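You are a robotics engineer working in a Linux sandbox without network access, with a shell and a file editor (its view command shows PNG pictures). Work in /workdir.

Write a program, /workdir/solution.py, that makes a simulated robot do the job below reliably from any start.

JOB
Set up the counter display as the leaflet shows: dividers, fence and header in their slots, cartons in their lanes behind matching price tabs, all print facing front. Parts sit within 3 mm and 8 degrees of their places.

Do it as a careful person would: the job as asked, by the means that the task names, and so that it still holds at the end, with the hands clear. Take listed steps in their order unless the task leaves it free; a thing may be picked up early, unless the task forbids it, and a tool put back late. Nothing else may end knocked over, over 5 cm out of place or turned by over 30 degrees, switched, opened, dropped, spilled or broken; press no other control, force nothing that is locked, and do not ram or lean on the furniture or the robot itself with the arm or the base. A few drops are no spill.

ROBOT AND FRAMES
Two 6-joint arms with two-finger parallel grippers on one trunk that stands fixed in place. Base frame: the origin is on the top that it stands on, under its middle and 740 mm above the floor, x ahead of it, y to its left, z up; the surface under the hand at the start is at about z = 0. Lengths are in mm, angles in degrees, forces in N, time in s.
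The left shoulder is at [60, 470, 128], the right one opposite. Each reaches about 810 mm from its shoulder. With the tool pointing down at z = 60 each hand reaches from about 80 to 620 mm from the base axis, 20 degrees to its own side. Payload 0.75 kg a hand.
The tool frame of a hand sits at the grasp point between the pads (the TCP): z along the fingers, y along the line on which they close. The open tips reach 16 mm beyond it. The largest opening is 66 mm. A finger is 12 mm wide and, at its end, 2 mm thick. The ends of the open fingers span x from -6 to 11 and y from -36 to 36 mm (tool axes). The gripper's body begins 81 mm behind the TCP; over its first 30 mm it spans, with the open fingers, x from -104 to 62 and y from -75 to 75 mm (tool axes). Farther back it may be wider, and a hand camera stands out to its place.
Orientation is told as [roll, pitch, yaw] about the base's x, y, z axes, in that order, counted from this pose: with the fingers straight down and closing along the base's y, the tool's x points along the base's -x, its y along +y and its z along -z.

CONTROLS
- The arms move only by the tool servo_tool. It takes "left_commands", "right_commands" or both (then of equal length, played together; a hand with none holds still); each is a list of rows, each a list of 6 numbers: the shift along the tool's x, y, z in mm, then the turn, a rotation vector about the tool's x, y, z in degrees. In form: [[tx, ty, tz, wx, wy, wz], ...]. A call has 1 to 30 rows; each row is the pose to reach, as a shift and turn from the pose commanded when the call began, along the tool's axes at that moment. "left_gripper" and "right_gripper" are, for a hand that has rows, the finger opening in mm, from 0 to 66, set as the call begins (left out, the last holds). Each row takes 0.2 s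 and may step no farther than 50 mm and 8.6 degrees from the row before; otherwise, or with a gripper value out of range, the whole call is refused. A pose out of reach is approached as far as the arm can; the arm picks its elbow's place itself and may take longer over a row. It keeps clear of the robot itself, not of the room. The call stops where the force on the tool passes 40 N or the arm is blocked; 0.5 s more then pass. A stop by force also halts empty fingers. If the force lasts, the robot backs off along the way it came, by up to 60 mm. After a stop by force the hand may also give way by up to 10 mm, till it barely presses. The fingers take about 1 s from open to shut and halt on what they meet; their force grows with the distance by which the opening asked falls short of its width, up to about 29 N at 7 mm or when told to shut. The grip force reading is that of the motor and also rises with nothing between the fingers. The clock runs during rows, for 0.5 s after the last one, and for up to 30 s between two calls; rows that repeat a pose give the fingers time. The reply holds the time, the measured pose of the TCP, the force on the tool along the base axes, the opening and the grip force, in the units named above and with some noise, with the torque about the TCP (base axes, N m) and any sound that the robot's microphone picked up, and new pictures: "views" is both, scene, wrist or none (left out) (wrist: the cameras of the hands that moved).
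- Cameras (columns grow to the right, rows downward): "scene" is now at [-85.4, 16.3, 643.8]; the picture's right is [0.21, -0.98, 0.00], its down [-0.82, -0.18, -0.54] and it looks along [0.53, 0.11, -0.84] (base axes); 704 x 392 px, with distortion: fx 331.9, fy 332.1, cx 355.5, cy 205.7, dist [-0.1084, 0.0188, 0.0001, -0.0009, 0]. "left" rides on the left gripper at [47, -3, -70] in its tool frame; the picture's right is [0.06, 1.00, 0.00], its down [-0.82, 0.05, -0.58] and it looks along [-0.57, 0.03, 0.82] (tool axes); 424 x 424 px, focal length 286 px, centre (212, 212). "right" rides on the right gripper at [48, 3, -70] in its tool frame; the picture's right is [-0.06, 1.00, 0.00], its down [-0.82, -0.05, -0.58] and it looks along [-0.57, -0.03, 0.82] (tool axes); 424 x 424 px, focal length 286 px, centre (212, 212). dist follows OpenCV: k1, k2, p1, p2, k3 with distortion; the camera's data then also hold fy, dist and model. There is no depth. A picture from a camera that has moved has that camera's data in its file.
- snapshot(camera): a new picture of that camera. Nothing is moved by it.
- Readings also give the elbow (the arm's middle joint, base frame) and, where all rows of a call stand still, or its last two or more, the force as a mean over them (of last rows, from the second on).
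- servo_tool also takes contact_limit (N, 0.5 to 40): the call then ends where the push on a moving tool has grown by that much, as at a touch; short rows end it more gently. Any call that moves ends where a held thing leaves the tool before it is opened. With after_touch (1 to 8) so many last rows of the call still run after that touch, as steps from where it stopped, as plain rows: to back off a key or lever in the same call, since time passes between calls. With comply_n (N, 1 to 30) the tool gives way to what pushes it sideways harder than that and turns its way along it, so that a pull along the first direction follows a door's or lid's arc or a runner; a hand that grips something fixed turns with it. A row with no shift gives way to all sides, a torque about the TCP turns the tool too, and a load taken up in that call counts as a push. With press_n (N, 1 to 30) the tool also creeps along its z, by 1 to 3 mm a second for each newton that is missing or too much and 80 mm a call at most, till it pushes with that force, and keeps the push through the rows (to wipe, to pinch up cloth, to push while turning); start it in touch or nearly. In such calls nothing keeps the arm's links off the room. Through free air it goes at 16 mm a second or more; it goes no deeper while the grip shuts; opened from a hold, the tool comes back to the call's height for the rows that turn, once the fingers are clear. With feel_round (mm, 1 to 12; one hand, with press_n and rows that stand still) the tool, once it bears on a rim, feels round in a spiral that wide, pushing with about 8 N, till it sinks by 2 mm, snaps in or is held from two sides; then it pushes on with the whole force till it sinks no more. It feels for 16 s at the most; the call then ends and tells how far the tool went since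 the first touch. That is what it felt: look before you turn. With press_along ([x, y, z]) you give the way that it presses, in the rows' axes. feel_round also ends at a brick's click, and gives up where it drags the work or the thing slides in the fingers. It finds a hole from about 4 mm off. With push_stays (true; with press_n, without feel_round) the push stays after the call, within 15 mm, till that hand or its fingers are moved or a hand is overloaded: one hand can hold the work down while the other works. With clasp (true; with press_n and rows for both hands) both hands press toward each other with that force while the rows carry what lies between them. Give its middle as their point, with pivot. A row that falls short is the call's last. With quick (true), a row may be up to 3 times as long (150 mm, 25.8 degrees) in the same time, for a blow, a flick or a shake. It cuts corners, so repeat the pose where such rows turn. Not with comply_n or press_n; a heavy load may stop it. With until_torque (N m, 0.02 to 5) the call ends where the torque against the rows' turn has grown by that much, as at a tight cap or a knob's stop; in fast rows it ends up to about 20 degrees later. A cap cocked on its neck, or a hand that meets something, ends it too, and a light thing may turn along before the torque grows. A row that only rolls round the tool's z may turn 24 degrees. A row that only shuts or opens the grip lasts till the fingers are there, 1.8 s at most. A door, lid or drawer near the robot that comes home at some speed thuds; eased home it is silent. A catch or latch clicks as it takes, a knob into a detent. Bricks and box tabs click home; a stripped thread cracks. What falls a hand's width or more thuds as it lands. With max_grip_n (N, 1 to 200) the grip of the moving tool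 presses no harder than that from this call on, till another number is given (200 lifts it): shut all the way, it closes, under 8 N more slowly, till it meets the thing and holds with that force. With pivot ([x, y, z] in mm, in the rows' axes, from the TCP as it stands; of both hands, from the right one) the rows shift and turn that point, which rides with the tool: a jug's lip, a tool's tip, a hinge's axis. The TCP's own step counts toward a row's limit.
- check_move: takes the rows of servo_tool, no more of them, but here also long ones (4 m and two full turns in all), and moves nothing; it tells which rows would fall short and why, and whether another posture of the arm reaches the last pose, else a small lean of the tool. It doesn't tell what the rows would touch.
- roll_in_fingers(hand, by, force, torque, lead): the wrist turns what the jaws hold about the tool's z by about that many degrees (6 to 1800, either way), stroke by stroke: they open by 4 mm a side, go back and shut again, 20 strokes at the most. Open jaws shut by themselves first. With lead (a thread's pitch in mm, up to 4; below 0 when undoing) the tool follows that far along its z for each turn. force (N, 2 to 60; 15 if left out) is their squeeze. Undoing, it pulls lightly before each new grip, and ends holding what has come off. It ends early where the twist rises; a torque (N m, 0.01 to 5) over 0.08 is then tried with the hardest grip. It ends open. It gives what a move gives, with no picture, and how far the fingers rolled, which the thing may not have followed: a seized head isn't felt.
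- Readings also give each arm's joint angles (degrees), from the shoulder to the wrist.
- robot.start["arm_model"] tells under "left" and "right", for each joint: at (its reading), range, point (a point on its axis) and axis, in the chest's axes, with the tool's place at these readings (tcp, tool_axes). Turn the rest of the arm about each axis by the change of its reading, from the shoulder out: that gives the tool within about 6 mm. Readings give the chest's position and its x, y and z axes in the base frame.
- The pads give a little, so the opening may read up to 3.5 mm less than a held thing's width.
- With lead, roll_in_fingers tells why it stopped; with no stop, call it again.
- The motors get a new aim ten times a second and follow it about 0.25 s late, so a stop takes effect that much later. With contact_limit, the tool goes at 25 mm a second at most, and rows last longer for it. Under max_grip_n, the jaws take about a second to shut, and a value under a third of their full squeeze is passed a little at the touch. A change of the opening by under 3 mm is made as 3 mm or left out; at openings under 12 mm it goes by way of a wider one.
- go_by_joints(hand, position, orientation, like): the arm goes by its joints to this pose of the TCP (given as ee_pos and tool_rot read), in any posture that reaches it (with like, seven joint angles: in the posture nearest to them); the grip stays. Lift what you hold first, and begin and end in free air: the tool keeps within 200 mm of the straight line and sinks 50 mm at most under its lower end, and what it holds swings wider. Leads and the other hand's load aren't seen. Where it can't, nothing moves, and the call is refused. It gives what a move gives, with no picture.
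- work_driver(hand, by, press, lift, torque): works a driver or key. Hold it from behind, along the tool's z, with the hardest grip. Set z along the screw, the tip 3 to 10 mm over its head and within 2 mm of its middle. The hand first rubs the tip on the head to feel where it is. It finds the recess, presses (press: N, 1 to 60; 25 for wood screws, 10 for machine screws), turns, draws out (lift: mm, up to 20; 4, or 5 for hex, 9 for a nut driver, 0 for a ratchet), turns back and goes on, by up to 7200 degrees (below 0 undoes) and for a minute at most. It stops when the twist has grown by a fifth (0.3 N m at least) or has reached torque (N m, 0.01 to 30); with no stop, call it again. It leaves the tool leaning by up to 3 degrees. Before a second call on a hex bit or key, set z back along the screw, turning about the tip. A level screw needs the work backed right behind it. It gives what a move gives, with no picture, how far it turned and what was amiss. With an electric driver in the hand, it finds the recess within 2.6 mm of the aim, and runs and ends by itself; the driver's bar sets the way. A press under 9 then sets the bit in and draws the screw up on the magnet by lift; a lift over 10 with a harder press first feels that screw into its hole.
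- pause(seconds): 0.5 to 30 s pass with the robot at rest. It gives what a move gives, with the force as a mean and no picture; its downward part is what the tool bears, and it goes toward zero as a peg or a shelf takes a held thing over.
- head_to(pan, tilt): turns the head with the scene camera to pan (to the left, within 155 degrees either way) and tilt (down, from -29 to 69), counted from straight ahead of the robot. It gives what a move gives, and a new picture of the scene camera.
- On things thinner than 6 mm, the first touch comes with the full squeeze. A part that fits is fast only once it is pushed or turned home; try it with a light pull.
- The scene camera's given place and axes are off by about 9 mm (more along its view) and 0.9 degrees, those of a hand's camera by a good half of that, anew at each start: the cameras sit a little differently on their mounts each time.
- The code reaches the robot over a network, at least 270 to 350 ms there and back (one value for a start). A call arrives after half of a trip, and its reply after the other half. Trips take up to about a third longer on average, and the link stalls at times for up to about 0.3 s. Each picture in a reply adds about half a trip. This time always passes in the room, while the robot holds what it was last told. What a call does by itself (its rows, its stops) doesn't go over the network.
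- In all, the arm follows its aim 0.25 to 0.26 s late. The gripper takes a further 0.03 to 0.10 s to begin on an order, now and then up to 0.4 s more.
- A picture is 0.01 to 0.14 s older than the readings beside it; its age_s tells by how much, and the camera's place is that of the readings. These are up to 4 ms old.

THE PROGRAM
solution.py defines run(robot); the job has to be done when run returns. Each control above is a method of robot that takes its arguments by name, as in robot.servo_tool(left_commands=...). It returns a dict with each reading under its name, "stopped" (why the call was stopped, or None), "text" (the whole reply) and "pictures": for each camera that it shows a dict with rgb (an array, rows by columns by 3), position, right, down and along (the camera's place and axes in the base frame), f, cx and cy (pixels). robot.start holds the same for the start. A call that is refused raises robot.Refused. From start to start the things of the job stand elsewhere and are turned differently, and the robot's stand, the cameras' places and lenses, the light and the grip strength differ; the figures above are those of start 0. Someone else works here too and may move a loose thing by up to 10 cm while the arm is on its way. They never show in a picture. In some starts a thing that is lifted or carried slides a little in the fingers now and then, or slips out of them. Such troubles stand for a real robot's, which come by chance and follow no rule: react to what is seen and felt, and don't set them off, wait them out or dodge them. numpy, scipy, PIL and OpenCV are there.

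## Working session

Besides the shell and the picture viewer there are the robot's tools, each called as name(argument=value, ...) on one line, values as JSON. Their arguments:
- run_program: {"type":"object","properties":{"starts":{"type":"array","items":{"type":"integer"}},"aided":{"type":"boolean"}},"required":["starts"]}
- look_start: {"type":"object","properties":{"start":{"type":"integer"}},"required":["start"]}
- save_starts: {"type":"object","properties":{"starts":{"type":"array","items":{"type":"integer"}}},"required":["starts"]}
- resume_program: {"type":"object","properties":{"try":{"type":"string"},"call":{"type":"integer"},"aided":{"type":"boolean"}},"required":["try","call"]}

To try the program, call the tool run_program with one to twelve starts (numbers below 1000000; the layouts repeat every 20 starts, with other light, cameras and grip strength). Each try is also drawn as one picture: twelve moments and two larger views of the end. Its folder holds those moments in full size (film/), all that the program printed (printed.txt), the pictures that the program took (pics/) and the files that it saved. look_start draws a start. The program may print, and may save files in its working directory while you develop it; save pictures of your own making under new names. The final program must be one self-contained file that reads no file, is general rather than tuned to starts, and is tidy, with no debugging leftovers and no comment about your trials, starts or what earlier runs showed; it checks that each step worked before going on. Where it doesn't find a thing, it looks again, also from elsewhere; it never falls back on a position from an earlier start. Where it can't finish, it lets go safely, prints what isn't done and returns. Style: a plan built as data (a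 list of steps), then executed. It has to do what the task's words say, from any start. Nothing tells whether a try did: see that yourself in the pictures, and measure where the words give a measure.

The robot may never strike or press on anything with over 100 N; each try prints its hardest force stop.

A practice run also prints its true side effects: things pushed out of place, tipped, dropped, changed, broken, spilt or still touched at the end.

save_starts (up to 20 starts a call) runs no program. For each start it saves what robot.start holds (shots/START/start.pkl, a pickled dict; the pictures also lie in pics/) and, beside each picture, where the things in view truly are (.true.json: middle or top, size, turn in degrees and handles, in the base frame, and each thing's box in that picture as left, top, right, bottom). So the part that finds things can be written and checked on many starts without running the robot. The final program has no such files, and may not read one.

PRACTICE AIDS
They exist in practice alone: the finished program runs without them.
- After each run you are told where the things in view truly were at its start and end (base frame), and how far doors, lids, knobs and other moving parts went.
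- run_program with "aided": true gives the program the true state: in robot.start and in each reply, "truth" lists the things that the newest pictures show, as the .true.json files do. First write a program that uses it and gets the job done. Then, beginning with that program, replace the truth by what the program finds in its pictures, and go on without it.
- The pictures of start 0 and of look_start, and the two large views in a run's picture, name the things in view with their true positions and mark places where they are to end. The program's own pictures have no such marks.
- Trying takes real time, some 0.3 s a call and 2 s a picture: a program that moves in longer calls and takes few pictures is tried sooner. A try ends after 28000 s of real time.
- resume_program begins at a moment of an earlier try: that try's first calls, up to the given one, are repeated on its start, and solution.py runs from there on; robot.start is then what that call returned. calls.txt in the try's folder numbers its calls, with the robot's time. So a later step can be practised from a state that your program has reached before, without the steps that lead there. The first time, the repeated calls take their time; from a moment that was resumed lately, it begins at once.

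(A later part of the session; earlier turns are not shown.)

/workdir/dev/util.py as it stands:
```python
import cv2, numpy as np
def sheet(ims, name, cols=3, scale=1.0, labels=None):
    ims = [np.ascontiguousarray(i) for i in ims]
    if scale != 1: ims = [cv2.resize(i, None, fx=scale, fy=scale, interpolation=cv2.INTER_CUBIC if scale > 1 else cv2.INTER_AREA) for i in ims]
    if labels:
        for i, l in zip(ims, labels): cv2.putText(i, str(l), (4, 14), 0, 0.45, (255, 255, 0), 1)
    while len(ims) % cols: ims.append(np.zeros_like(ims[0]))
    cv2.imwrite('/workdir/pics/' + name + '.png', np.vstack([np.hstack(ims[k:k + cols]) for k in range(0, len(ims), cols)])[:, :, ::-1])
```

```bash
cd /workdir && cat build.sh && wc -l src/* && cat src/a_job.py src/b_shapes.py
```

```text
#!/bin/bash
# build.sh [final] [extra python]
cd /workdir
if [ "$1" = final ]; then cat src/[a-y]_*.py > solution.py; else cat src/[a-z]_*.py > solution.py; echo "$1" >> solution.py; fi
python -c "import ast;ast.parse(open('solution.py').read())" && wc -l solution.py
  117 src/a_job.py
  128 src/b_shapes.py
  182 src/c_vision.py
  146 src/d_find.py
  266 src/e_arm.py
  449 src/f_work.py
   57 src/z_dev.py
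 1345 total
"""Sets up the counter display that the leaflet shows, with two arms.

Everything in the room is modelled as boxes. The head camera finds the tray and the loose parts; each arm then
learns its own errors from pictures of the tray. A part is looked at closely before it is gripped, measured again
in the hand over its place while the other hand's camera watches, eased in by feel, and checked when it stands free.

Lengths are in mm and angles in degrees. A pose is a 4 x 4 matrix, in the base frame unless said otherwise.
"""
import itertools
from collections import namedtuple
from functools import cached_property, lru_cache

import cv2
import numpy as np
from scipy import ndimage
from scipy.spatial.transform import Rotation

# ------------------------------------------------------------------------------------------------------- the job

# A part's own frame is in its middle; its print faces -x and z is up. Bite is how far down the fingers take it.
Kind = namedtuple('Kind', 'name size colour bite')
DIVIDER = Kind('divider', (3, 143, 36), 'white', 22)
FENCE = Kind('fence', (3, 196, 36), 'red', 21)
HEADER = Kind('header', (3, 196, 140), 'yellow', 27)
ORANGE_TAB = Kind('orange tab', (3, 38, 32), 'orange', 16)
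TEAL_TAB = Kind('teal tab', (3, 38, 32), 'teal', 16)
PURPLE_TAB = Kind('purple tab', (3, 38, 32), 'purple', 16)
PEGS = Kind('peg carton', (39, 54, 58), 'orange', 17)
STRAWS = Kind('straw carton', (59, 39, 95), 'teal', 24)
LIGHTS = Kind('tea light carton', (39, 54, 58), 'purple', 17)

# A step puts one part at x, y and yaw in the tray's frame. Its gates are the rims that the part has to pass on
# the way down: the rim's height over the tray's floor, and how far along x the part keeps off its place there.
Step = namedtuple('Step', 'kind x y yaw gates')
COMB, FENCE_POST, HEADER_POST, CLIP, LANE = 13.7, 20.0, 40.0, 12.7, 36.0
INTO_LANE = ((LANE, -5), (COMB, 0))
PLAN = [
    *[Step(DIVIDER, 0, y, 90, ((COMB, 0),)) for y in (82.5, 22.5, -22.5, -82.5)],
    Step(FENCE, -81.25, 0, 0, ((FENCE_POST, 0),)),
    Step(PURPLE_TAB, -103.3, -52.5, 0, ((CLIP, 0),)),
    Step(TEAL_TAB, -103.3, 0, 0, ((CLIP, 0),)),
    Step(ORANGE_TAB, -103.3, 52.5, 0, ((CLIP, 0),)),
    *[Step(LIGHTS, x, -52.5, 0, INTO_LANE) for x in (40.3, 0, -40.3)],
    *[Step(PEGS, x, 52.5, 0, INTO_LANE) for x in (40.3, 0, -40.3)],
    *[Step(STRAWS, x, 0, 0, INTO_LANE) for x in (30.2, -30.2)],
    Step(HEADER, 82.3, 0, 0, ((HEADER_POST, 0),)),
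]


class Setback(Exception):
    """Something did not go as planned; the step is tried again from a fresh look."""


# --------------------------------------------------------------------------------------------------------- poses

def shift(x, y, z):
    T = np.eye(4)
    T[:3, 3] = x, y, z
    return T


def turn(axis, angle):
    """Turn about the axis 'x', 'y' or 'z'."""
    i, j = {'x': (1, 2), 'y': (2, 0), 'z': (0, 1)}[axis]
    T = np.eye(4)
    T[i, i] = T[j, j] = np.cos(np.radians(angle))
    T[j, i] = np.sin(np.radians(angle))
    T[i, j] = -T[j, i]
    return T


def motion(numbers):
    """The pose for a shift and a rotation vector, or the poses for rows of them."""
    numbers = np.asarray(numbers, float)
    T = np.tile(np.eye(4), numbers.shape[:-1] + (1, 1))
    T[..., :3, 3] = numbers[..., :3]
    T[..., :3, :3] = Rotation.from_rotvec(numbers[..., 3:], degrees=True).as_matrix()
    return T


def six(T):
    """Shift and rotation vector of a pose."""
    return np.r_[T[:3, 3], Rotation.from_matrix(T[:3, :3]).as_rotvec(degrees=True)]


def inv(T):
    back = np.eye(4)
    back[:3, :3] = T[:3, :3].T
    back[:3, 3] = -T[:3, :3].T @ T[:3, 3]
    return back


def apply(T, points):
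    return points @ T[:3, :3].T + T[:3, 3]


def apart(A, B):
    """Distance and angle between two poses."""
    d = six(inv(A) @ B)
    return np.linalg.norm(d[:3]), np.linalg.norm(d[3:])


def up(T, height):
    return shift(0, 0, height) @ T


def turn_of(T):
    """A pose without its shift."""
    return shift(*-T[:3, 3]) @ T


def grid(*ranges):
    """All combinations of values; each range is (reach to either side, step), or 0 for none."""
    axes = [np.arange(-(r[0] // r[1]), r[0] // r[1] + 1) * r[1] if r else [0] for r in ranges]
    return np.stack(np.meshgrid(*axes, indexing='ij'), -1).reshape(-1, len(ranges))


# -------------------------------------------------------------------------------------------------------- shapes

COLOURS = {
    'table': (150, 146, 130), 'mat': (62, 80, 106), 'wood': (160, 122, 75), 'white': (215, 215, 208),
    'grey': (86, 90, 92), 'black': (48, 48, 46), 'red': (200, 45, 42), 'yellow': (215, 180, 25),
    'green': (35, 95, 55), 'orange': (220, 110, 35), 'purple': (105, 62, 145), 'teal': (35, 130, 125),
}
MAT, FLOOR = 12.0, 17.6  # heights of the mat on the board and of the tray's floor


class Body:
    """Boxes (x0, x1, y0, y1, z0, z1, colour) at a pose."""

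    def __init__(self, boxes, pose):
        self.pose = pose
        spans = np.array([box[:6] for box in boxes], float).reshape(-1, 3, 2)
        self.low, self.high = spans.min(2), spans.max(2)
        self.colours = np.array([COLOURS[box[6]] for box in boxes], float)

    @cached_property
    def rims(self):
        """Points along the boxes' edges: place, step along, the two faces' normals, box, distance to a corner."""
        rows = []
        for box, (low, high) in enumerate(zip(self.low, self.high)):
            for a, su, sv in itertools.product(range(3), (-1, 1), (-1, 1)):
                u, v, length = (a + 1) % 3, (a + 2) % 3, high[a] - low[a]
                n = int(np.clip(length, 1, 300))
                along = (np.arange(n) + 0.5) * length / n
                row = np.zeros((n, 14))
                row[:, [u, v]] = (high if su > 0 else low)[u], (high if sv > 0 else low)[v]
                row[:, [3 + a, 6 + u, 9 + v, 12]] = length / n, su, sv, box
                row[:, a], row[:, 13] = low[a] + along, np.minimum(along, along[::-1])
                rows.append(row)
        return np.vstack(rows)

    @cached_property
    def shell(self):
        """Points all over the boxes' faces, closer on small boxes."""
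        points = []
        for low, high in zip(self.low, self.high):
            counts = np.ceil((high - low) / np.clip(np.median(high - low) / 3, 5, 16)).astype(int) + 1
            cells = np.indices(counts).reshape(3, -1).T / (counts - 1)
            points.append(low + cells[((cells == 0) | (cells == 1)).any(1)] * (high - low))
        return np.vstack(points)

    def distance(self, points, limit):
        """How near the points come, up to a limit."""
        points = apply(inv(self.pose), points)
        near = ((points > self.low.min(0) - limit) & (points < self.high.max(0) + limit)).all(1)
        if not near.any():
            return limit
        beyond = np.maximum(self.low - points[near, None], points[near, None] - self.high)
        return min(limit, (np.linalg.norm(beyond.clip(0), axis=2) + beyond.max(2).clip(None, 0)).min())

    def cast(self, origin, rays):
        """For each ray: the depth at which it meets the body, the box, and the z of that face's normal."""
        origin, rays = apply(inv(self.pose), origin), rays @ self.pose[:3, :3]
        slopes = (1 / np.where(np.abs(rays) < 1e-9, 1e-9, rays)).astype(np.float32).T[:, :, None]
        a, b = (slopes * (side - origin).astype(np.float32).T[:, None] for side in (self.low, self.high))
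        enter = np.minimum(a, b)
        depth = enter.max(0)
        depth[(depth > np.maximum(a, b).min(0)) | (depth < 0)] = np.inf
        ray, box = np.arange(len(rays)), depth.argmin(1)
        axis = enter[:, ray, box].argmax(0)
        return depth[ray, box], box, -np.sign(rays[ray, axis]) * self.pose[2, axis]


class Part(Body):
    """One of the things to be placed."""

    def __init__(self, kind, pose):
        x, y, z = self.half = np.array(kind.size) / 2
        band = 36 if kind is HEADER else 0
        boxes = [(-x, x, -y, y, -z, z - band, kind.colour)]
        if band:
            boxes += [(-x, 0, -y, y, z - band, z, 'green'), (0, x, -y, y, z - band, z, kind.colour)]
        super().__init__(boxes, pose)
        self.kind = kind
        self.thin = x < 3
        self.corners = self.half * list(itertools.product((-1, 1), repeat=3))
        self.rack = None
        self.faced = kind in (DIVIDER, FENCE)  # whether it is known which side is the front

    def height(self):
        """From its lowest corner up to its middle."""
        return np.abs(self.pose[2, :3]) @ self.half


def tray_boxes():
    boxes = [(-112.3, 91.9, -107.9, 107.9, MAT - FLOOR, 0, 'white')]
    slots = (np.arange(12) - 5.5) * 15
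    for side in (-1, 1):
        boxes.append((side * 72.3, side * 75.2, -92, 92, 0, COMB, 'grey'))
        boxes += [(side * 61.25, side * 72.3, a, b, 0, COMB, 'grey')
                  for a, b in zip([-92, *slots + 1.87], [*slots - 1.87, 92])]
    posts = [(-81.25, 0, 98.8, FENCE_POST), (82.3, 0, 98.8, HEADER_POST)]
    posts += [(-103.3, y, 19.65, CLIP) for y in (-52.5, 0, 52.5)]
    for (x, y, end, height), side in itertools.product(posts, (-1, 1)):
        boxes.append((x - 4.7, x + 4.7, y + side * end, y + side * (end + 3.7), 0, height, 'grey'))
        boxes += [(x + jaw * 2, x + jaw * 4.7, y + side * (end - 5.85), y + side * end, 0, height, 'grey')
                  for jaw in (-1, 1)]
    return boxes


def rack_boxes(part):
    """The wooden blocks between which a thin part stands at first, in its own frame."""
    end, foot = part.half[1] - 2, -part.half[2]
    return [(jaw * 2, jaw * 7.5, side * max(end - 24, 0), side * end, foot, foot + 10, 'wood')
            for jaw in (-1, 1) for side in (-1, 1)]


def hand_boxes(gap):
    """A hand in its tool frame."""
    finger = [(-4, 10, 3, 6, 16), (-10, 12, 7, -8, 6), (-18, 14, 14, -30, -8), (-30, 22, 28, -81, -30)]
    boxes = [(x0, x1, side * gap / 2, side * (gap / 2 + thick), z0, z1, 'black')
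             for x0, x1, thick, z0, z1 in finger for side in (-1, 1)]
    return boxes + [(-45, 62, -75, 75, -111, -81, 'black'), (-104, 50, -40, 40, -150, -81, 'black'),
                    (-45, 45, -45, 45, -235, -150, 'black'), (30, 64, -20, 20, -81, -60, 'black')]


# In the tray's frame: the board, the table, and the room kept free for the leaflet that leans behind the board.
BOARD = (-144.4, 173.2, -388.7, 386.4)
BOARD_BOXES = [(*BOARD, MAT - FLOOR - 1, MAT - FLOOR, 'mat'), (*BOARD, -FLOOR, MAT - FLOOR - 1, 'wood')]
TABLE_BOXES = [(-900, 900, -1200, 1200, -60, -FLOOR, 'table')]
LEAFLET_BOXES = [(BOARD[1] + 20 + 0.55 * z, 600, -260, 340, z - FLOOR, z + 50 - FLOOR, 'table')
                 for z in range(0, 300, 50)]
```

```bash
cd /workdir && cat src/c_vision.py src/d_find.py
```

```text
# -------------------------------------------------------------------------------------------------------- seeing

# Samples along edges as a camera should see them: their places in the room and in the picture, the direction
# across the edge, and the change of colour in that direction (a unit vector, and its size over the brightness).
Edges = namedtuple('Edges', 'points pixels across change contrast')
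Fit = namedtuple('Fit', 'share count information')  # share of the samples that met an edge, and how many did


class View:
    """A picture and the pose of its camera (x right, y down, z along the view)."""

    def __init__(self, picture, pose):
        self.pose = pose
        self.focal = np.array([picture['f'], picture.get('fy', picture['f'])])
        self.centre = np.array([picture['cx'], picture['cy']]) - 0.5
        rgb = np.asarray(picture['rgb'])
        self.free = np.zeros(rgb.shape[:2], np.uint8)  # pixels that show the room
        self.free[3:-3, 3:-3] = 1
        if 'dist' in picture:
            lens = np.array([[self.focal[0], 0, self.centre[0]], [0, self.focal[1], self.centre[1]], [0, 0, 1]])
            rgb = cv2.undistort(rgb, lens, np.array(picture['dist'], float))
        self.image = cv2.GaussianBlur(rgb.astype(np.float32), (0, 0), 0.6)

    def project(self, points):
        local = apply(inv(self.pose), points)
        return local[..., :2] / np.maximum(local[..., 2:], 1e-3) * self.focal + self.centre, local[..., 2]

    def rays(self, pixels):
        return np.c_[(pixels - self.centre) / self.focal, np.ones(len(pixels))] @ self.pose[:3, :3].T

    def at_height(self, pixel, z):
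        ray = self.rays(np.array([pixel], float))[0]
        return self.pose[:3, 3] + ray * (z - self.pose[2, 3]) / min(ray[2], -1e-3)

    def read(self, image, pixels):
        """An image's values at the nearest pixels."""
        columns = (pixels[..., 0] + 0.5).clip(0, image.shape[1] - 1).astype(int)
        return image[(pixels[..., 1] + 0.5).clip(0, image.shape[0] - 1).astype(int), columns]

    def cast(self, bodies, pixels):
        """What should show at these pixels: depth, body, box and colour."""
        rays, n = self.rays(pixels), len(pixels)
        depth, owner, boxes = np.full(n, np.inf), np.full(n, -1), np.zeros(n, int)
        colour = np.tile(np.array(COLOURS['table'], float), (n, 1))
        for index, body in enumerate(bodies):
            far, box, facing = body.cast(self.pose[:3, 3], rays)
            hit = far < depth
            depth[hit], owner[hit], boxes[hit] = far[hit], index, box[hit]
            colour[hit] = body.colours[box[hit]] * (0.66 + 0.34 * facing[hit, None].clip(0))
        return depth, owner, boxes, colour

    def edges(self, bodies, wanted, spacing=5.0):
        """The edges of the wanted bodies that should be seen among all the bodies."""
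        rows = []
        for body in wanted:
            rims = body.rims
            toward = apply(inv(body.pose), self.pose[:3, 3]) - rims[:, :3]
            rims = rims[((rims[:, 6:9] * toward).sum(1) > 0) | ((rims[:, 9:12] * toward).sum(1) > 0)]
            points = apply(body.pose, rims[:, :3])
            pixels, depth = self.project(points)
            along = self.project(points + rims[:, 3:6] @ body.pose[:3, :3].T)[0] - pixels
            length = np.linalg.norm(along, axis=1) + 1e-9
            keep = (depth > 15) & (self.read(self.free, pixels) > 0)
            keep &= rims[:, 13] * length > 1.8 * np.linalg.norm(rims[:, 3:6], axis=1)
            keep &= np.diff(np.floor(np.cumsum(length * keep) / spacing), prepend=0) > 0
            rows.append(np.c_[points, pixels, along[:, 1] / length, -along[:, 0] / length, depth,
                              np.full(len(rims), bodies.index(body)), rims[:, 12]][keep])
        rows = np.vstack(rows)
        n, pixels, across = len(rows), rows[:, 3:5], rows[:, 5:7]
        depth, owner, box, colour = self.cast(bodies, np.vstack([pixels, pixels - 1.3 * across, pixels + 1.3 * across]))
        own = (owner.reshape(3, n) == rows[:, 8]) & (box.reshape(3, n) == rows[:, 9])
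        before, after = colour.reshape(3, n, 3)[1:]
        size = np.linalg.norm(after - before, axis=1)
        keep = (depth[:n] > rows[:, 7] - 0.4) & (own[1] | own[2]) & (size > 25)
        contrast = size / ((before + after).mean(1) / 2 + 15)
        return Edges(rows[keep, :3], pixels[keep], across[keep], (after - before)[keep] / size[keep, None],
                     contrast[keep])

    def steps(self, edges, reach):
        """For each sample, the four likeliest colour steps within reach across it: offsets and merits."""
        if not len(edges.points):
            return np.zeros((0, 4)), np.zeros((0, 4))
        offsets = np.arange(-reach - 1.5, reach + 1.6, 0.5)
        line = edges.pixels[:, None] + offsets[:, None] * edges.across[:, None]
        along = edges.across[:, None, ::-1] * [1.2, -1.2]
        profile = sum(cv2.remap(self.image, (line + k * along).astype(np.float32), None, cv2.INTER_CUBIC,
                                borderMode=cv2.BORDER_REPLICATE) for k in (-1, 0, 1)) / 3
        slope = profile[:, 2:] - profile[:, :-2]
        rise = (slope * edges.change[:, None]).sum(2)
        a, b, c = rise[:, :-2], rise[:, 1:-1], rise[:, 2:]
        peak = (b > a) & (b >= c) & (b > 2.5) & (self.read(self.free, line[:, 2:-2]) > 0)
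        where = offsets[2:-2] + 0.25 * (a - c) / np.minimum(a - 2 * b + c, -1e-6)
        strength = 3 * b / (profile[:, 2:-2].mean(2) + 15) / edges.contrast[:, None]
        likeness = b / (np.linalg.norm(slope[:, 1:-1], axis=2) + 1e-6)
        merit = peak * strength.clip(0, 1) * likeness.clip(0, 1) ** 4
        best = np.argsort(-merit, axis=1)[:, :4]
        return np.take_along_axis(where * peak, best, 1), np.take_along_axis(merit, best, 1)

    def slopes(self, edges, frame):
        """Pixels by which each sample moves across its edge, per mm and degree of the edges in a frame's axes."""
        local, across = apply(inv(self.pose), edges.points), edges.across * self.focal
        pull = np.c_[across, -(across * local[:, :2]).sum(1) / local[:, 2]] / local[:, 2:]
        pull = pull @ self.pose[:3, :3].T @ frame[:3, :3]
        return np.c_[pull, np.radians(np.cross(apply(inv(frame), edges.points), pull))]

    def scores(self, edges, moves, blur):
        """How well the edges suit the picture after each of many moves."""
        soft = cv2.GaussianBlur(self.image, (0, 0), blur)
        gradient = np.dstack([np.gradient(soft, axis=1), np.gradient(soft, axis=0)])
        gradient *= self.free[..., None] * 3.4 * blur / (soft.mean(2, keepdims=True) + 15)
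        weights = np.c_[edges.change * edges.across[:, :1], edges.change * edges.across[:, 1:]]
        weights = (weights / edges.contrast[:, None]).astype(np.float32)
        cameras = (inv(self.pose) @ moves)[:, :3].astype(np.float32)
        total = np.zeros(len(moves))
        for i in range(0, len(weights), 1 + len(weights) // 250):
            local = cameras @ np.append(edges.points[i], 1).astype(np.float32)
            pixels = local[:, :2] / np.maximum(local[:, 2:], 1) * self.focal + self.centre
            total += (self.read(gradient, pixels) @ weights[i]).clip(-0.3, 1)
        return total


def align(views, edges_in, move, frame, sigma, reaches=(8, 4, 2, 2), done=np.eye(4)):
    """Brings edges onto the pictures. move(D) moves them by D; sigma is how far off they may be, in frame's axes."""
    prior = np.diag(1 / np.array(sigma, float) ** 2)
    for reach in reaches:
        edges = [edges_in(view) for view in views]
        slopes = np.vstack([view.slopes(e, frame) for view, e in zip(views, edges)])
        where, merit = map(np.vstack, zip(*[view.steps(e, reach) for view, e in zip(views, edges)]))
        so_far, step = six(inv(frame) @ done @ frame), np.zeros(6)
        for width in np.geomspace(0.6 * reach, max(0.6, 0.2 * reach), 6):
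            votes = merit * np.exp(-0.5 * ((where - (slopes @ step)[:, None]) / width) ** 2)
            total = votes.sum(1)
            weight = total / (total + 0.15) * merit.max(1) / max(width, 1) ** 2
            information = (slopes.T * weight) @ slopes
            pull = slopes.T @ (weight * (votes * where).sum(1) / (total + 1e-9))
            step = np.linalg.solve(information + prior, pull - prior @ so_far)
        change = frame @ motion(step) @ inv(frame)
        move(change)
        done = change @ done
    count = int((total > 0.25).sum())
    return Fit(count / max(len(total), 1), count, information)


def search(views, edges_in, frame, ranges, blur=2.2):
    """The move, out of a grid in frame's axes, after which the edges suit the pictures best."""
    moves = frame @ motion(grid(*ranges)) @ inv(frame)
    return moves[sum(view.scores(edges_in(view), moves, blur) for view in views).argmax()]


def fit_camera(view, bodies, wanted, frame, sigma, ranges=None):
    """Corrects a view's pose by the wanted bodies; with ranges, after a search in the camera's own axes."""
    def edges_in(seen):
        return seen.edges(bodies, wanted)

    def move(change):
        view.pose = inv(change) @ view.pose

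    jump = search([view], edges_in, view.pose, ranges) if ranges else np.eye(4)
    move(jump)
    return align([view], edges_in, move, frame, sigma, (10, 5, 3, 2) if ranges else (5, 3, 2), jump)


def fit_body(body, views, bodies, frame, sigma, ranges=None):
    """Corrects a body's pose by its edges in the views; with ranges, after a search in frame's axes."""
    def edges_in(view):
        return view.edges(bodies, [body], 3.5)

    def move(change):
        body.pose = change @ body.pose

    jump = search(views, edges_in, frame, ranges) if ranges else np.eye(4)
    move(jump)
    return align(views, edges_in, move, frame, sigma, (6, 4, 2, 2), jump)


def camera_pose(picture):
    """A picture's camera pose as the robot tells it."""
    T = shift(*picture['position'])
    T[:3, :3] = Rotation.from_matrix(np.array([picture['right'], picture['down'], picture['along']]).T).as_matrix()
    return T


# Hue, its tolerance, and the least saturation, in the plane of log(red / green) and log(blue / green).
HUES = {'red': (-5, 20, 0.4), 'orange': (-45, 20, 0.38), 'yellow': (-83, 14, 0.4), 'green': (-142, 22, 0.2),
        'teal': (178, 15, 0.2), 'purple': (58, 26, 0.17)}


def colour_masks(view, white):
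    """For each colour the pixels that show it, given how white looks to this camera."""
    image = view.image * 212 / white + 8
    chroma = np.log(image[..., 0] / image[..., 1]) + 1j * np.log(image[..., 2] / image[..., 1])
    masks = {name: (np.abs(np.angle(chroma * np.exp(-1j * np.radians(hue)), deg=True)) < spread)
             & (np.abs(chroma) > least) for name, (hue, spread, least) in HUES.items()}
    masks['white'] = (np.abs(chroma) < 0.17) & (image[..., 1] > 118)
    masks['black'] = (np.abs(chroma) < 0.17) & (image[..., 1] < 75)
    return {name: mask & (view.free > 0) for name, mask in masks.items()}


def outline(view, points, grow=0):
    """The pixels within the hull of some points."""
    mask = np.zeros(view.free.shape, np.uint8)
    pixels, depth = view.project(points)
    if (depth > 5).any():
        hull = cv2.convexHull((pixels[depth > 5].clip(-3000, 3000) * 16).astype(np.int32))
        cv2.fillConvexPoly(mask, hull, 1, shift=4)
    return cv2.dilate(mask, np.ones((2 * grow + 1, 2 * grow + 1), np.uint8)) > 0


def silhouette_match(view, evidence, box, corners):
    """Slides the outline of the corners about a box of the evidence; gives the best score and the outline's shift."""
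    pixels = view.project(corners)[0]
    margin = 2 + int(3 * view.focal[0] / view.project(corners.mean(0))[1])
    origin = np.floor(pixels.min(0)).astype(int) - margin
    size = np.ceil(pixels.max(0)).astype(int) + margin - origin + 1
    if size.max() > 900:
        return -1, (0, 0)
    inside = np.zeros(size[::-1], np.uint8)
    cv2.fillConvexPoly(inside, cv2.convexHull(((pixels - origin) * 16).astype(np.int32)), 255, cv2.LINE_AA, 4)
    inside = inside.astype(np.float32) / 255
    ring = cv2.dilate(inside, np.ones((2 * margin + 1, 2 * margin + 1), np.uint8)) - inside
    slack = np.maximum(np.array(box[2:]) - size, 0) // 2 + size // 4 + 3
    corner = origin - slack
    patch = cv2.warpAffine(evidence, np.float32([[1, 0, -corner[0]], [0, 1, -corner[1]]]), tuple(size + 2 * slack))
    score = cv2.matchTemplate(patch, inside, cv2.TM_CCORR) - cv2.matchTemplate(patch.clip(0), ring, cv2.TM_CCORR)
    _, best, _, at = cv2.minMaxLoc(score)
    return best / inside.sum(), np.array(at) - slack


def find_parts(view, masks, kind, known, ground, postures):
    """Parts of a kind that a view shows and the known parts don't explain, with their scores, the best first.

    ground(point) is the height of what lies under a point, or None outside the work area; postures are the turns
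    in which the part may rest.
    """
    own = masks[kind.colour] | (masks['green'] & (kind is HEADER))
    if kind is not DIVIDER:
        own = ndimage.binary_fill_holes(ndimage.binary_closing(own, iterations=2))
    evidence = np.where(own, 1, -1).astype(np.float32)
    evidence[~own & (np.any([masks[name] for name in (*HUES, 'black')], 0) | (view.free == 0))] = 0
    for body in known:
        evidence[outline(view, apply(body.pose, body.shell), 2)] = 0
    probe, found = Part(kind, np.eye(4)), []
    yaws = np.arange(-90, 90, 3 if max(kind.size) > 100 else 10)
    while len(found) < 8:
        count, _, boxes, middles = cv2.connectedComponentsWithStats((evidence > 0).astype(np.uint8))
        best = (0.3, None)
        for box, middle in zip(boxes[1:], middles[1:]):
            scale = view.focal[0] / view.project(view.at_height(middle, MAT))[1]
            if not 0.02 < box[4] / scale ** 2 / np.prod(sorted(kind.size)[1:]) < 12:
                continue
            for posture, yaw in itertools.product(postures, yaws):
                probe.pose = turn('z', yaw) @ posture
                under = ground(view.at_height(middle, MAT + probe.height()))
                if under is None:
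                    continue
                z = under + probe.height()
                centre = view.at_height(box[:2] + box[2:4] / 2, z)
                corners = apply(probe.pose, probe.corners) + centre
                if probe.thin and posture[2, 2] > 0.9:  # its foot is hidden in a rack
                    corners[:, 2] = corners[:, 2].clip(under + 7)
                score, slid = silhouette_match(view, evidence, box[:4], corners)
                if score > best[0]:
                    best = score, shift(*view.at_height(box[:2] + box[2:4] / 2 + slid, z)) @ probe.pose
        if best[1] is None:
            break
        found.append((best[0], Part(kind, best[1])))
        evidence[outline(view, apply(best[1], probe.corners), 3)] = 0
    return found


def print_side(view, masks, bodies, part):
    """1 if the view shows the part's print where its pose has it, -1 if the part is the other way round, else 0."""
    x, y, z = part.half
    side = np.sign(apply(inv(part.pose), view.pose[:3, 3])[0])
    mark, depths = ('green', (6, 30)) if part.kind is HEADER else ('white', (7, 17)) if part.thin else ('green', (3, 12))
    points = [(side * x, across, z - depth) for across in np.linspace(-0.8, 0.8, 25) * y
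              for depth in np.linspace(*depths, 8)]
    pixels = view.project(apply(part.pose, np.array(points)))[0]
    pixels = pixels[(view.read(view.free, pixels) > 0) & (view.cast(bodies, pixels)[1] == bodies.index(part))]
    if len(pixels) < 50:
        return 0
    marked, plain = (view.read(masks[name], pixels).mean() for name in (mark, part.kind.colour))
    return -side if marked > 0.12 else side if marked < 0.03 and plain > 0.7 else 0


def finger_corners(gap, side):
    """Four corners of a finger's outline as its own camera sees it, in the tool frame."""
    corners = np.array([(-16.4, 4.0, -25), (-1.56, -0.12, 15.6), (8.1, 0.1, 16), (11.5, 2.2, -2)])
    return (corners + (0, gap / 2, 0)) * (1, side, 1)


def hide_fingers(view, mount, gap):
    """Takes the hand's own fingers out of a view's free pixels."""
    hidden = np.zeros_like(view.free)
    for side in (-1, 1):
        a, b, c, d = view.project(apply(view.pose @ inv(mount), finger_corners(gap, side)))[0]
        inner, outer = (p + 900 * (q - p) / np.linalg.norm(q - p) for p, q in ((b, a), (c, d)))
        outer[1] = min(outer[1], c[1] + 80)  # the finger's root stands out beyond that line
        cv2.fillPoly(hidden, [np.array([inner, b, c, outer, (outer[0], inner[1])]).astype(np.int32)], 1)
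    view.free[cv2.dilate(hidden, np.ones((11, 11), np.uint8)) > 0] = 0


def fit_mount(pictures, gap, mount):
    """The true pose of a hand's camera in the tool frame, from the fingers' outlines in its pictures."""
    views = [View(picture, mount) for picture in pictures]

    def edges_in(view):
        points, across = [], []
        for side in (-1, 1):
            corners = finger_corners(gap, side)
            for a, b, first, last, count in zip(corners, corners[1:], (0.35, 0.2, 0.1), (0.95, 0.8, 0.9), (30, 8, 20)):
                along = np.subtract(*view.project(np.array([b, a]))[0])
                points.append(np.linspace(a + first * (b - a), a + last * (b - a), count))
                across.append(np.tile(side * along[::-1] * [1, -1] / np.linalg.norm(along), (count, 1)))
        points = np.vstack(points)
        return Edges(points, view.project(points)[0], np.vstack(across), np.full((len(points), 3), 3 ** -0.5),
                     np.full(len(points), 0.8))

    def move(change):
        for view in views:
            view.pose = inv(change) @ view.pose

    jump = search(views, edges_in, np.eye(4), ((16, 1), (12, 1), (12, 2), 0, 0, 0), 1.5)
    move(jump)
    align(views, edges_in, move, shift(*mount[:3, 3]), (5, 5, 5, 0.3, 0.3, 0.3), (6, 4, 2, 2), jump)
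    return views[0].pose
```

```bash
cd /workdir && cat src/e_arm.py src/z_dev.py dev/lib.py
```

```text
# ---------------------------------------------------------------------------------------------------------- arms

SHOULDERS = {'left': (60, 470, 128), 'right': (60, -470, 128)}
DOWN = turn('y', 180)  # the tool pointing down, with its camera toward the robot
JOINT_AXES = 'zyyzyz'  # waist, shoulder, elbow, forearm roll, wrist pitch, wrist roll
LOWEST, HIGHEST = np.array([-150, -85, 29, -100, 18, -168]), np.array([150, 65, 160, 100, 121, 168])
PLAY = np.array([0.16, 0.7, 0.3, 0.08, 0.08, 0.08])  # by how much a moving joint trails its command
OPEN = 66
FOREARM = [(-35, 35, -35, 35, -300, 30, 'black')]

# How far off an arm may be: joint zeros, joint gains, sag under weight, the pose of its foot and of its hand.
DOUBT = np.array([[3] * 6, [0.01] * 6, [0.01, 0.1, 0.2, 0.3, 0.2, 0.01], [20, 20, 1.5, 0.3, 0.3, 1],
                  [0.7, 0.7, 0.7, 0.3, 0.3, 0.3]])


def links(side, angles):
    """Poses of the six joints and of the tool."""
    poses = [shift(*SHOULDERS[side])]
    for axis, angle, offset in zip(JOINT_AXES, angles, (0, 0, (60, 0, 300), (0, 0, 300), 0, 0)):
        poses.append((poses[-1] @ shift(*offset) if offset else poses[-1]) @ turn(axis, angle))
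    return poses[1:] + [poses[-1] @ shift(0, 0, 200)]


def joint_angles(side, tool):
    """Angles that put the tool at a pose, or stretch the arm toward it."""
    x, y, z = apply(tool, np.array([0, 0, -200])) - SHOULDERS[side]
    upper, crank = np.hypot(60, 300), np.arctan2(60, 300)
    reach = np.clip(np.linalg.norm([x, y, z]), 10, upper + 299.999)
    bend = np.arccos((reach ** 2 - upper ** 2 - 300 ** 2) / (600 * upper))
    lean = np.arctan2(np.hypot(x, y), z) - np.arccos((reach ** 2 + upper ** 2 - 300 ** 2) / (2 * upper * reach))
    waist, shoulder, elbow = np.degrees([np.arctan2(y, x), lean - crank, bend + crank])
    M = inv(turn('z', waist) @ turn('y', shoulder + elbow)) @ tool
    wrist = np.arctan2(M[1, 2], M[0, 2]), np.arccos(M[2, 2].clip(-1, 1)), np.arctan2(M[2, 1], -M[2, 0])
    return np.array([waist, shoulder, elbow, *np.degrees(wrist)])


def error_terms(side, angles):
    """What each joint's zero, gain and sag are multiplied by."""
    poses = links(side, angles)
    centres = np.array([(poses[1] + poses[2]) / 2, (poses[2] + poses[3]) / 2, poses[5] @ shift(0, 0, 80)])[:, :3, 3]
    torques = [np.cross((centres[first:] - T[:3, 3]).sum(0), (0, 0, -0.009)) @ T[:3, 'xyz'.index(axis)]
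               for T, axis, first in zip(poses, JOINT_AXES, (0, 0, 1, 1, 2, 2))]
    return np.array([np.ones(6), angles - (0, 15, 80, 0, 80, 0), torques])


@lru_cache
def hand_shell(gap):
    return Body(hand_boxes(gap), np.eye(4)).shell


def clearance(points, obstacles, limit=30):
    return min(body.distance(points, limit) for body in obstacles)


class Arm:
    """One arm: its motors, a model of its errors learnt from pictures, and what it holds."""

    def __init__(self, robot, side):
        self.robot, self.side = robot, side
        self.inward = -1 if side == 'left' else 1
        self.note(robot.start)
        self.aim = self.reading  # the pose last commanded
        self.slack = np.zeros(6)  # command less reading, for joints in the middle of their play
        self.mount = inv(self.reading) @ camera_pose(robot.start['pictures'][side])
        self.errors = np.zeros_like(DOUBT)
        self.patch = np.eye(4)  # what the model left over at the last sighting
        self.sightings = []
        self.white = None  # how its camera shows white
        self.load, self.grip = None, None  # the part held, and the tool's pose in that part's frame
        self.forearm = Body(FOREARM, np.eye(4)).shell

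    def note(self, reply):
        roll, pitch, yaw = reply[self.side + '_tool_rot']
        self.reading = shift(*reply[self.side + '_ee_pos']) @ turn('z', yaw) @ turn('y', pitch) @ turn('x', roll) @ DOWN
        self.angles = joint_angles(self.side, self.reading)
        self.gap = reply[self.side + '_finger_gap']

    # The model of its errors

    def foot(self):
        return shift(*SHOULDERS[self.side]) @ motion(self.errors[3]) @ inv(shift(*SHOULDERS[self.side]))

    def tool(self, angles=None):
        """Where the tool truly is at these motor angles, or now."""
        angles = self.angles if angles is None else angles
        angles = angles + (self.errors[:3] * error_terms(self.side, angles)).sum(0)
        return self.patch @ self.foot() @ links(self.side, angles)[-1] @ motion(self.errors[4])

    def solve(self, tool):
        """Motor angles that truly put the tool at a pose, or None if it is out of reach."""
        angles = joint_angles(self.side, inv(self.patch @ self.foot()) @ tool @ inv(motion(self.errors[4])))
        motors = angles - (self.errors[:3] * error_terms(self.side, angles - self.errors[0])).sum(0)
        return motors if angles[2] > 20 and ((motors > LOWEST) & (motors < HIGHEST)).all() else None

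    def learn(self, angles, tool, information):
        """Fits the model to all sightings of the tool; information is that of this one, in the tool's axes."""
        spread = np.linalg.inv(information + 1e-4 * np.eye(6)) + np.diag([0.3, 0.3, 0.3, 0.1, 0.1, 0.1]) ** 2
        self.sightings.append((angles, error_terms(self.side, angles), tool, np.linalg.inv(spread)))
        for _ in range(3 if len(self.sightings) < 12 else 1):
            normal, pull = np.diag(DOUBT.ravel() ** -2), -self.errors.ravel() / DOUBT.ravel() ** 2
            foot, hand = self.foot(), motion(self.errors[4])
            for motors, terms, seen, weight in self.sightings:
                poses = foot @ links(self.side, motors + (self.errors[:3] * terms).sum(0))
                back = inv(poses[-1] @ hand)
                turns = [(back @ T, 'xyz'.index(axis)) for T, axis in zip(poses, JOINT_AXES)]
                base = back @ foot @ shift(*SHOULDERS[self.side])
                turns += [(base, axis) for axis in range(3)]
                axes, points = (np.array([T[:3, axis if k else 3] for T, axis in turns]) for k in (1, 0))
                spins = np.c_[np.radians(np.cross(points, axes)), axes].T
                slopes = np.hstack([*(spins[:, :6] * row for row in terms), np.r_[base[:3, :3], np.zeros((3, 3))],
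                                    spins[:, 6:], np.eye(6)])
                miss = six(back @ seen)
                weight = weight / (1 + miss @ weight @ miss / 25) if len(self.sightings) > 12 else weight
                normal += slopes.T @ weight @ slopes
                pull += slopes.T @ weight @ miss
            self.errors += np.linalg.solve(normal, pull).reshape(DOUBT.shape)
        self.patch = tool @ inv(self.tool(angles)) @ self.patch

    # Its shape

    def bodies(self, angles=None):
        angles = self.angles if angles is None else angles
        return [Body(hand_boxes(self.gap), self.tool(angles)), Body(FOREARM, links(self.side, angles)[3])]

    def points(self, angles, gap, load=None, grip=None):
        """Points all over the hand, the forearm and a load."""
        tool = self.tool(angles)
        points = [apply(tool, hand_shell(round(gap))), apply(links(self.side, angles)[3], self.forearm)]
        return np.vstack(points + ([apply(tool @ inv(grip), load.shell)] if load else []))

    def picture(self):
        reply = self.robot.snapshot(camera=self.side)
        self.note(reply)
        return reply['pictures'][self.side]

    def view(self, picture, angles=None):
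        """A picture of the hand's camera, placed where the model has that camera."""
        view = View(picture, self.tool(angles) @ self.mount)
        hide_fingers(view, self.mount, self.gap)
        return view

    def aimed(self, turned, point, distance):
        """The tool's pose, turned as given, from which its camera looks at a point."""
        return shift(*point - apply(turned @ self.mount, np.array([0, 0, distance]))) @ turned

    # Its moves

    def send(self, poses, **options):
        """Commands tool poses, as the motors read them, row by row."""
        while poses:
            rows = [six(inv(self.aim) @ pose) for pose in poses[:30]]
            rows = list(itertools.takewhile(lambda row: np.linalg.norm(row[3:]) < 165, rows))
            reply = self.robot.servo_tool(**{self.side + '_commands': np.array(rows).tolist()}, **options)
            self.note(reply)
            self.aim, poses = poses[len(rows) - 1], poses[len(rows):]
            if self.load:
                self.load.pose = self.tool() @ inv(self.grip)
            if reply['stopped'] or any('out of reach' in key for key in reply):
                self.aim, self.slack = self.reading, np.zeros(6)
                raise Setback(f"the {self.side} arm stopped: {reply['stopped'] or 'out of reach'}")

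    def commands(self, waypoints, pace, ease=False):
        """Poses that lead the joints through waypoints at about pace mm a row, ahead of them by their play."""
        poses, here = [], self.angles
        for there in waypoints:
            distance, angle = apart(links(self.side, here)[-1], links(self.side, there)[-1])
            count = max(distance / pace, angle / 7, np.abs(there - here).max() / 7) * (1.6 if ease else 1)
            shares = np.linspace(0, 1, int(count) + 2)[1:]
            shares = (1 - np.cos(np.pi * shares)) / 2 if ease else shares
            lead = self.slack + PLAY * np.clip((there - here) / 0.05, -1, 1)
            poses += [links(self.side, here + share * (there - here) + lead)[-1] for share in shares]
            here = there
        filled = [self.aim]
        for pose in poses:
            step = six(inv(filled[-1]) @ pose)
            count = int(max(np.linalg.norm(step[:3]) / 46, np.linalg.norm(step[3:]) / 8)) + 1
            filled += [filled[-1] @ motion(step * (i + 1) / count) for i in range(count)]
        return filled[1:]

    def move(self, waypoints, pace, ease=False, free=True, **options):
        """Goes through waypoints of motor angles; a move through free air also tells about the joints' slack."""
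        before = ([self.angles] + waypoints)[-2]
        self.send(self.commands(waypoints, pace, ease), **options)
        if free:
            lead = joint_angles(self.side, self.aim) - self.angles - PLAY * np.sign(waypoints[-1] - before)
            self.slack += 0.5 * (lead - self.slack) * (np.abs(waypoints[-1] - before) > 0.05)

    def line(self, goal):
        """Waypoints along the straight way to a pose."""
        start = self.tool()
        step = six(inv(start) @ goal)
        count = int(np.linalg.norm(step[:3]) / 20) + 1
        waypoints = [self.solve(start @ motion(step * (i + 1) / count)) for i in range(count)]
        if any(angles is None for angles in waypoints):
            raise Setback(f"a place is out of the {self.side} arm's reach")
        return waypoints

    def glide(self, goal, pace=4.0, free=True):
        """Goes slowly and straight to a pose."""
        self.move(self.line(goal), pace, free=free)

    def settle(self, goal, within, tries=4):
        """Glides to a pose and corrects till the tool is within so much of it sideways."""
        for _ in range(tries):
            self.glide(goal, 3)
            off = (self.tool() - goal)[:3, 3]
            if np.hypot(*off[:2]) < within and abs(off[2]) < 1.5:
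                return

    def feel(self, goal, sway):
        """Creeps to a pose while circling ever wider about the way, so that a part finds past a rim."""
        poses = self.commands(self.line(goal), 0.3)
        shares = np.linspace(0, 1, len(poses))
        radii = sway * np.minimum(1.5 * shares, 6 * (1 - shares)).clip(0, 1)
        self.send([shift(radius * np.cos(1.1 * i), radius * np.sin(1.1 * i), 0) @ pose
                   for i, (radius, pose) in enumerate(zip(radii, poses))])

    def set_gap(self, gap, force=200, rows=1):
        self.send([self.aim] * rows, **{self.side + '_gripper': gap, 'max_grip_n': force})

    def raised(self, angles, height):
        """Motor angles with the tool straight above at a height, drawn in as far as the arm's reach needs."""
        tool = self.tool(angles)
        toward = np.r_[SHOULDERS[self.side][:2] - tool[:2, 3], 0]
        for share in np.arange(0, 0.4, 0.02):
            found = self.solve(shift(*share * toward) @ up(tool, height - tool[2, 3]))
            if found is not None:
                return found
        return angles

    def travel(self, goal, obstacles, margin=14, **options):
        """Goes to a pose by the lowest way that keeps the hand and its load clear."""
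        start, end = self.angles, self.solve(goal)
        if end is None:
            raise Setback(f"a place is out of the {self.side} arm's reach")
        gap = max(self.gap, options.get(self.side + '_gripper', 0))

        def room(angles):
            return clearance(self.points(angles, gap, self.load, self.grip), obstacles, margin)

        def tightest(a, b, need):
            count = int(max(apart(self.tool(a), self.tool(b))[0] / 14, np.abs(b - a).max() / 5)) + 2
            least = 0
            for angles in np.linspace(a, b, count)[1:-1]:
                least = min(least, room(angles) - need)
                if least < -margin:
                    break
            return least

        first, last = room(start) - 2, room(end) - 2
        top, best = max(self.tool(start)[2, 3], goal[2, 3]), (-np.inf, None)
        for rise in (None, 0, 20, 45, 75, 110, 150, 200):
            a, b = (start, end) if rise is None else (self.raised(start, top + rise), self.raised(end, top + rise))
            near = rise is None and apart(self.tool(start), goal)[0] < 80
            spare = min(tightest(a, b, min(first, last) if near else margin),
                        tightest(start, a, first), tightest(b, end, last))
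            if spare > best[0]:
                best = spare, [a, b, end]
            if spare >= 0:
                break
        if best[0] < 5 - margin:
            raise Setback(f'no clear way for the {self.side} arm')
        waypoints = [b for a, b in zip([start] + best[1], best[1]) if np.abs(b - a).max() > 0.3] or [end]
        self.move(waypoints, 40, ease=True, **options)




# ======== development tail ========
import pickle as _pk, time as _time, copy as _copy, os as _os, sys as _sys, traceback as _tb
np.set_printoptions(precision=2, suppress=True, linewidth=200)
_S = dict(n=0, t=0.0, shop=None, k=0, cpu=_time.process_time())
_log = open('trace.txt', 'w', buffering=1)
def _say(*a): print('[%d %.0fs]' % (_S['n'], _S['t']), *a, file=_log)
class _Proxy:
    def __init__(s, r): s._r = r; s.start = r.start; s.Refused = r.Refused
    def __getattr__(s, name):
        def f(**kw):
            r = getattr(s._r, name)(**kw); _S['n'] += 1; _S['t'] = r.get('time_s', 0)
            extra = {k: v for k, v in r.items() if not k.startswith(('left', 'right', 'chest', 'head', 'time', 'text', 'pictures', 'truth')) and v}
            if extra: _say('REPLY', extra)
            _S['last'] = r
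            return r
        return f
def _light(b): return dict(low=b.low, high=b.high, colours=b.colours, pose=b.pose.copy(), kind=getattr(b, 'kind', None) and b.kind.name)
def _dump(tag, views, bodies, target, before, args):
    _S['k'] += 1; _os.makedirs('fits', exist_ok=True)
    _pk.dump(dict(tag=tag, n=_S['n'], views=[dict(pose=v.pose, focal=v.focal, centre=v.centre, free=np.packbits(v.free), png=cv2.imencode('.png', v.image.clip(0, 255).round().astype(np.uint8))[1]) for v in views],
                  bodies=[_light(b) for b in bodies], target=[bodies.index(b) for b in target], before=before, args=args), open('fits/%03d.pkl' % _S['k'], 'wb'))
    return _S['k']
_fb, _fc = fit_body, fit_camera
def fit_body(body, views, bodies, frame, sigma, ranges=None):
    T = body.pose; f = _fb(body, views, bodies, frame, sigma, ranges); who = _sys._getframe(1).f_code.co_name
    k = _dump(who, views, bodies, [body], T, (frame, sigma, ranges))
    _say('  #%d body' % k, who, body.kind.name, '%.2f %d' % f[:2], 'moved', six(inv(frame) @ body.pose @ inv(T) @ frame), 'at', six(inv(_S['shop'].tray.pose) @ body.pose)); return f
def fit_camera(view, bodies, wanted, frame, sigma, ranges=None):
    T = view.pose; f = _fc(view, bodies, wanted, frame, sigma, ranges); who = _sys._getframe(1).f_code.co_name
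    k = _dump(who, [view], bodies, wanted, T, (frame, sigma, ranges))
    _say('  #%d cam' % k, who, '%.2f %d' % f[:2], six(inv(frame) @ view.pose @ inv(T) @ frame)); return f
def _wrap(cls, name, after):
    old = getattr(cls, name)
    def new(self, *a, **k):
        r = old(self, *a, **k); after(self, r, *a, **k); return r
    setattr(cls, name, new)
def _off(arm, goal): return np.r_[(arm.tool() - goal)[:3, 3], six(arm.tool() @ inv(goal))[3:]]
def _force(arm): return np.array(_S['last'][arm.side + '_ft_force'])
_wrap(Arm, 'settle', lambda s, r, goal, *a, **k: _say('  settle', s.side, _off(s, goal)))
_wrap(Arm, 'feel', lambda s, r, goal, *a, **k: _say('  feel', s.side, _off(s, goal), 'F', _force(s)))
_wrap(Arm, 'glide', lambda s, r, goal, *a, **k: k.get('free', True) or _say('  glide', s.side, _off(s, goal), 'F', _force(s)))
_wrap(Arm, 'set_gap', lambda s, r, *a, **k: _say('  gap', s.side, a, s.gap, _S['last'][s.side + '_grip_force']))
_wrap(Workshop, 'calibrate', lambda s, r, arm: _say('calibrated', arm.side, len(arm.sightings), arm.errors.round(2).tolist(), 'slack', arm.slack))
_wrap(Workshop, 'plan_leg', lambda s, r, part, place: _say('LEG', part.kind.name, r and (r.arm.side, 'final' if r.final else r.target[:3, 3], round(r.cost), 'yaw %.0f tilt %.0f' % (np.degrees(np.arctan2(-r.grip[0, 1], r.grip[1, 1])), np.degrees(np.arcsin(r.grip[2, 0])))), 'cpu %.0f' % (_time.process_time() - _S['cpu'])))
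_wrap(Workshop, '__init__', lambda s, r, robot: _S.update(shop=s))
_si = Setback.__init__
def _setback(s, *a): _si(s, *a); _say('SETBACK', *a)
Setback.__init__ = _setback
_run = run
def run(robot):
    t = _time.time()
    try: _run(_Proxy(robot))
    finally:
        print('cpu %.0f real %.0f' % (_time.process_time() - _S['cpu'], _time.time() - t))
        _pk.dump(dict(tray=_S['shop'].tray.pose, arms=[(a.side, a.sightings, a.errors, a.mount) for a in _S['shop'].arms]), open('state.pkl', 'wb'))
import glob, pickle, sys, time, json, copy
exec(compile(''.join(open(f).read() for f in sorted(glob.glob('/workdir/src/[a-y]_*.py'))), 'main', 'exec'))
sys.path.insert(0, '/workdir/dev')
from util import sheet
np.set_printoptions(precision=2, suppress=True, linewidth=200)
def draw(v, bodies, wanted=None, scale=2, step=3):
    E = v.edges(bodies, wanted or bodies, step)
    im = cv2.resize(np.clip((v.image.clip(0) / 255.) ** 0.75 * 255 * np.where(v.free, 1, 0.6)[..., None], 0, 255).astype(np.uint8), None, fx=scale, fy=scale, interpolation=cv2.INTER_CUBIC)
    for u in E.pixels: cv2.circle(im, tuple((((u + 0.5) * scale - 0.5) * 8).round().astype(int)), 5, (0, 255, 0), -1, cv2.LINE_AA, 3)
    return im
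NAMED={'lane divider':DIVIDER,'front fence':FENCE,'header panel':HEADER,'orange price tab':ORANGE_TAB,'teal price tab':TEAL_TAB,'purple price tab':PURPLE_TAB,'peg carton':PEGS,'straw carton':STRAWS,'tea light carton':LIGHTS}
def true_parts(things):
    return [Part(NAMED[t['name']], shift(*t['centre']) @ turn('z', t['yaw'] + 90)) for t in things if t['name'] in NAMED]
def shot(s):
    d = pickle.load(open(f'/workdir/shots/{s}/start.pkl', 'rb'))
    return d, true_parts(json.load(open(f'/workdir/shots/{s}/pics/000_scene.true.json'))['things'])
```

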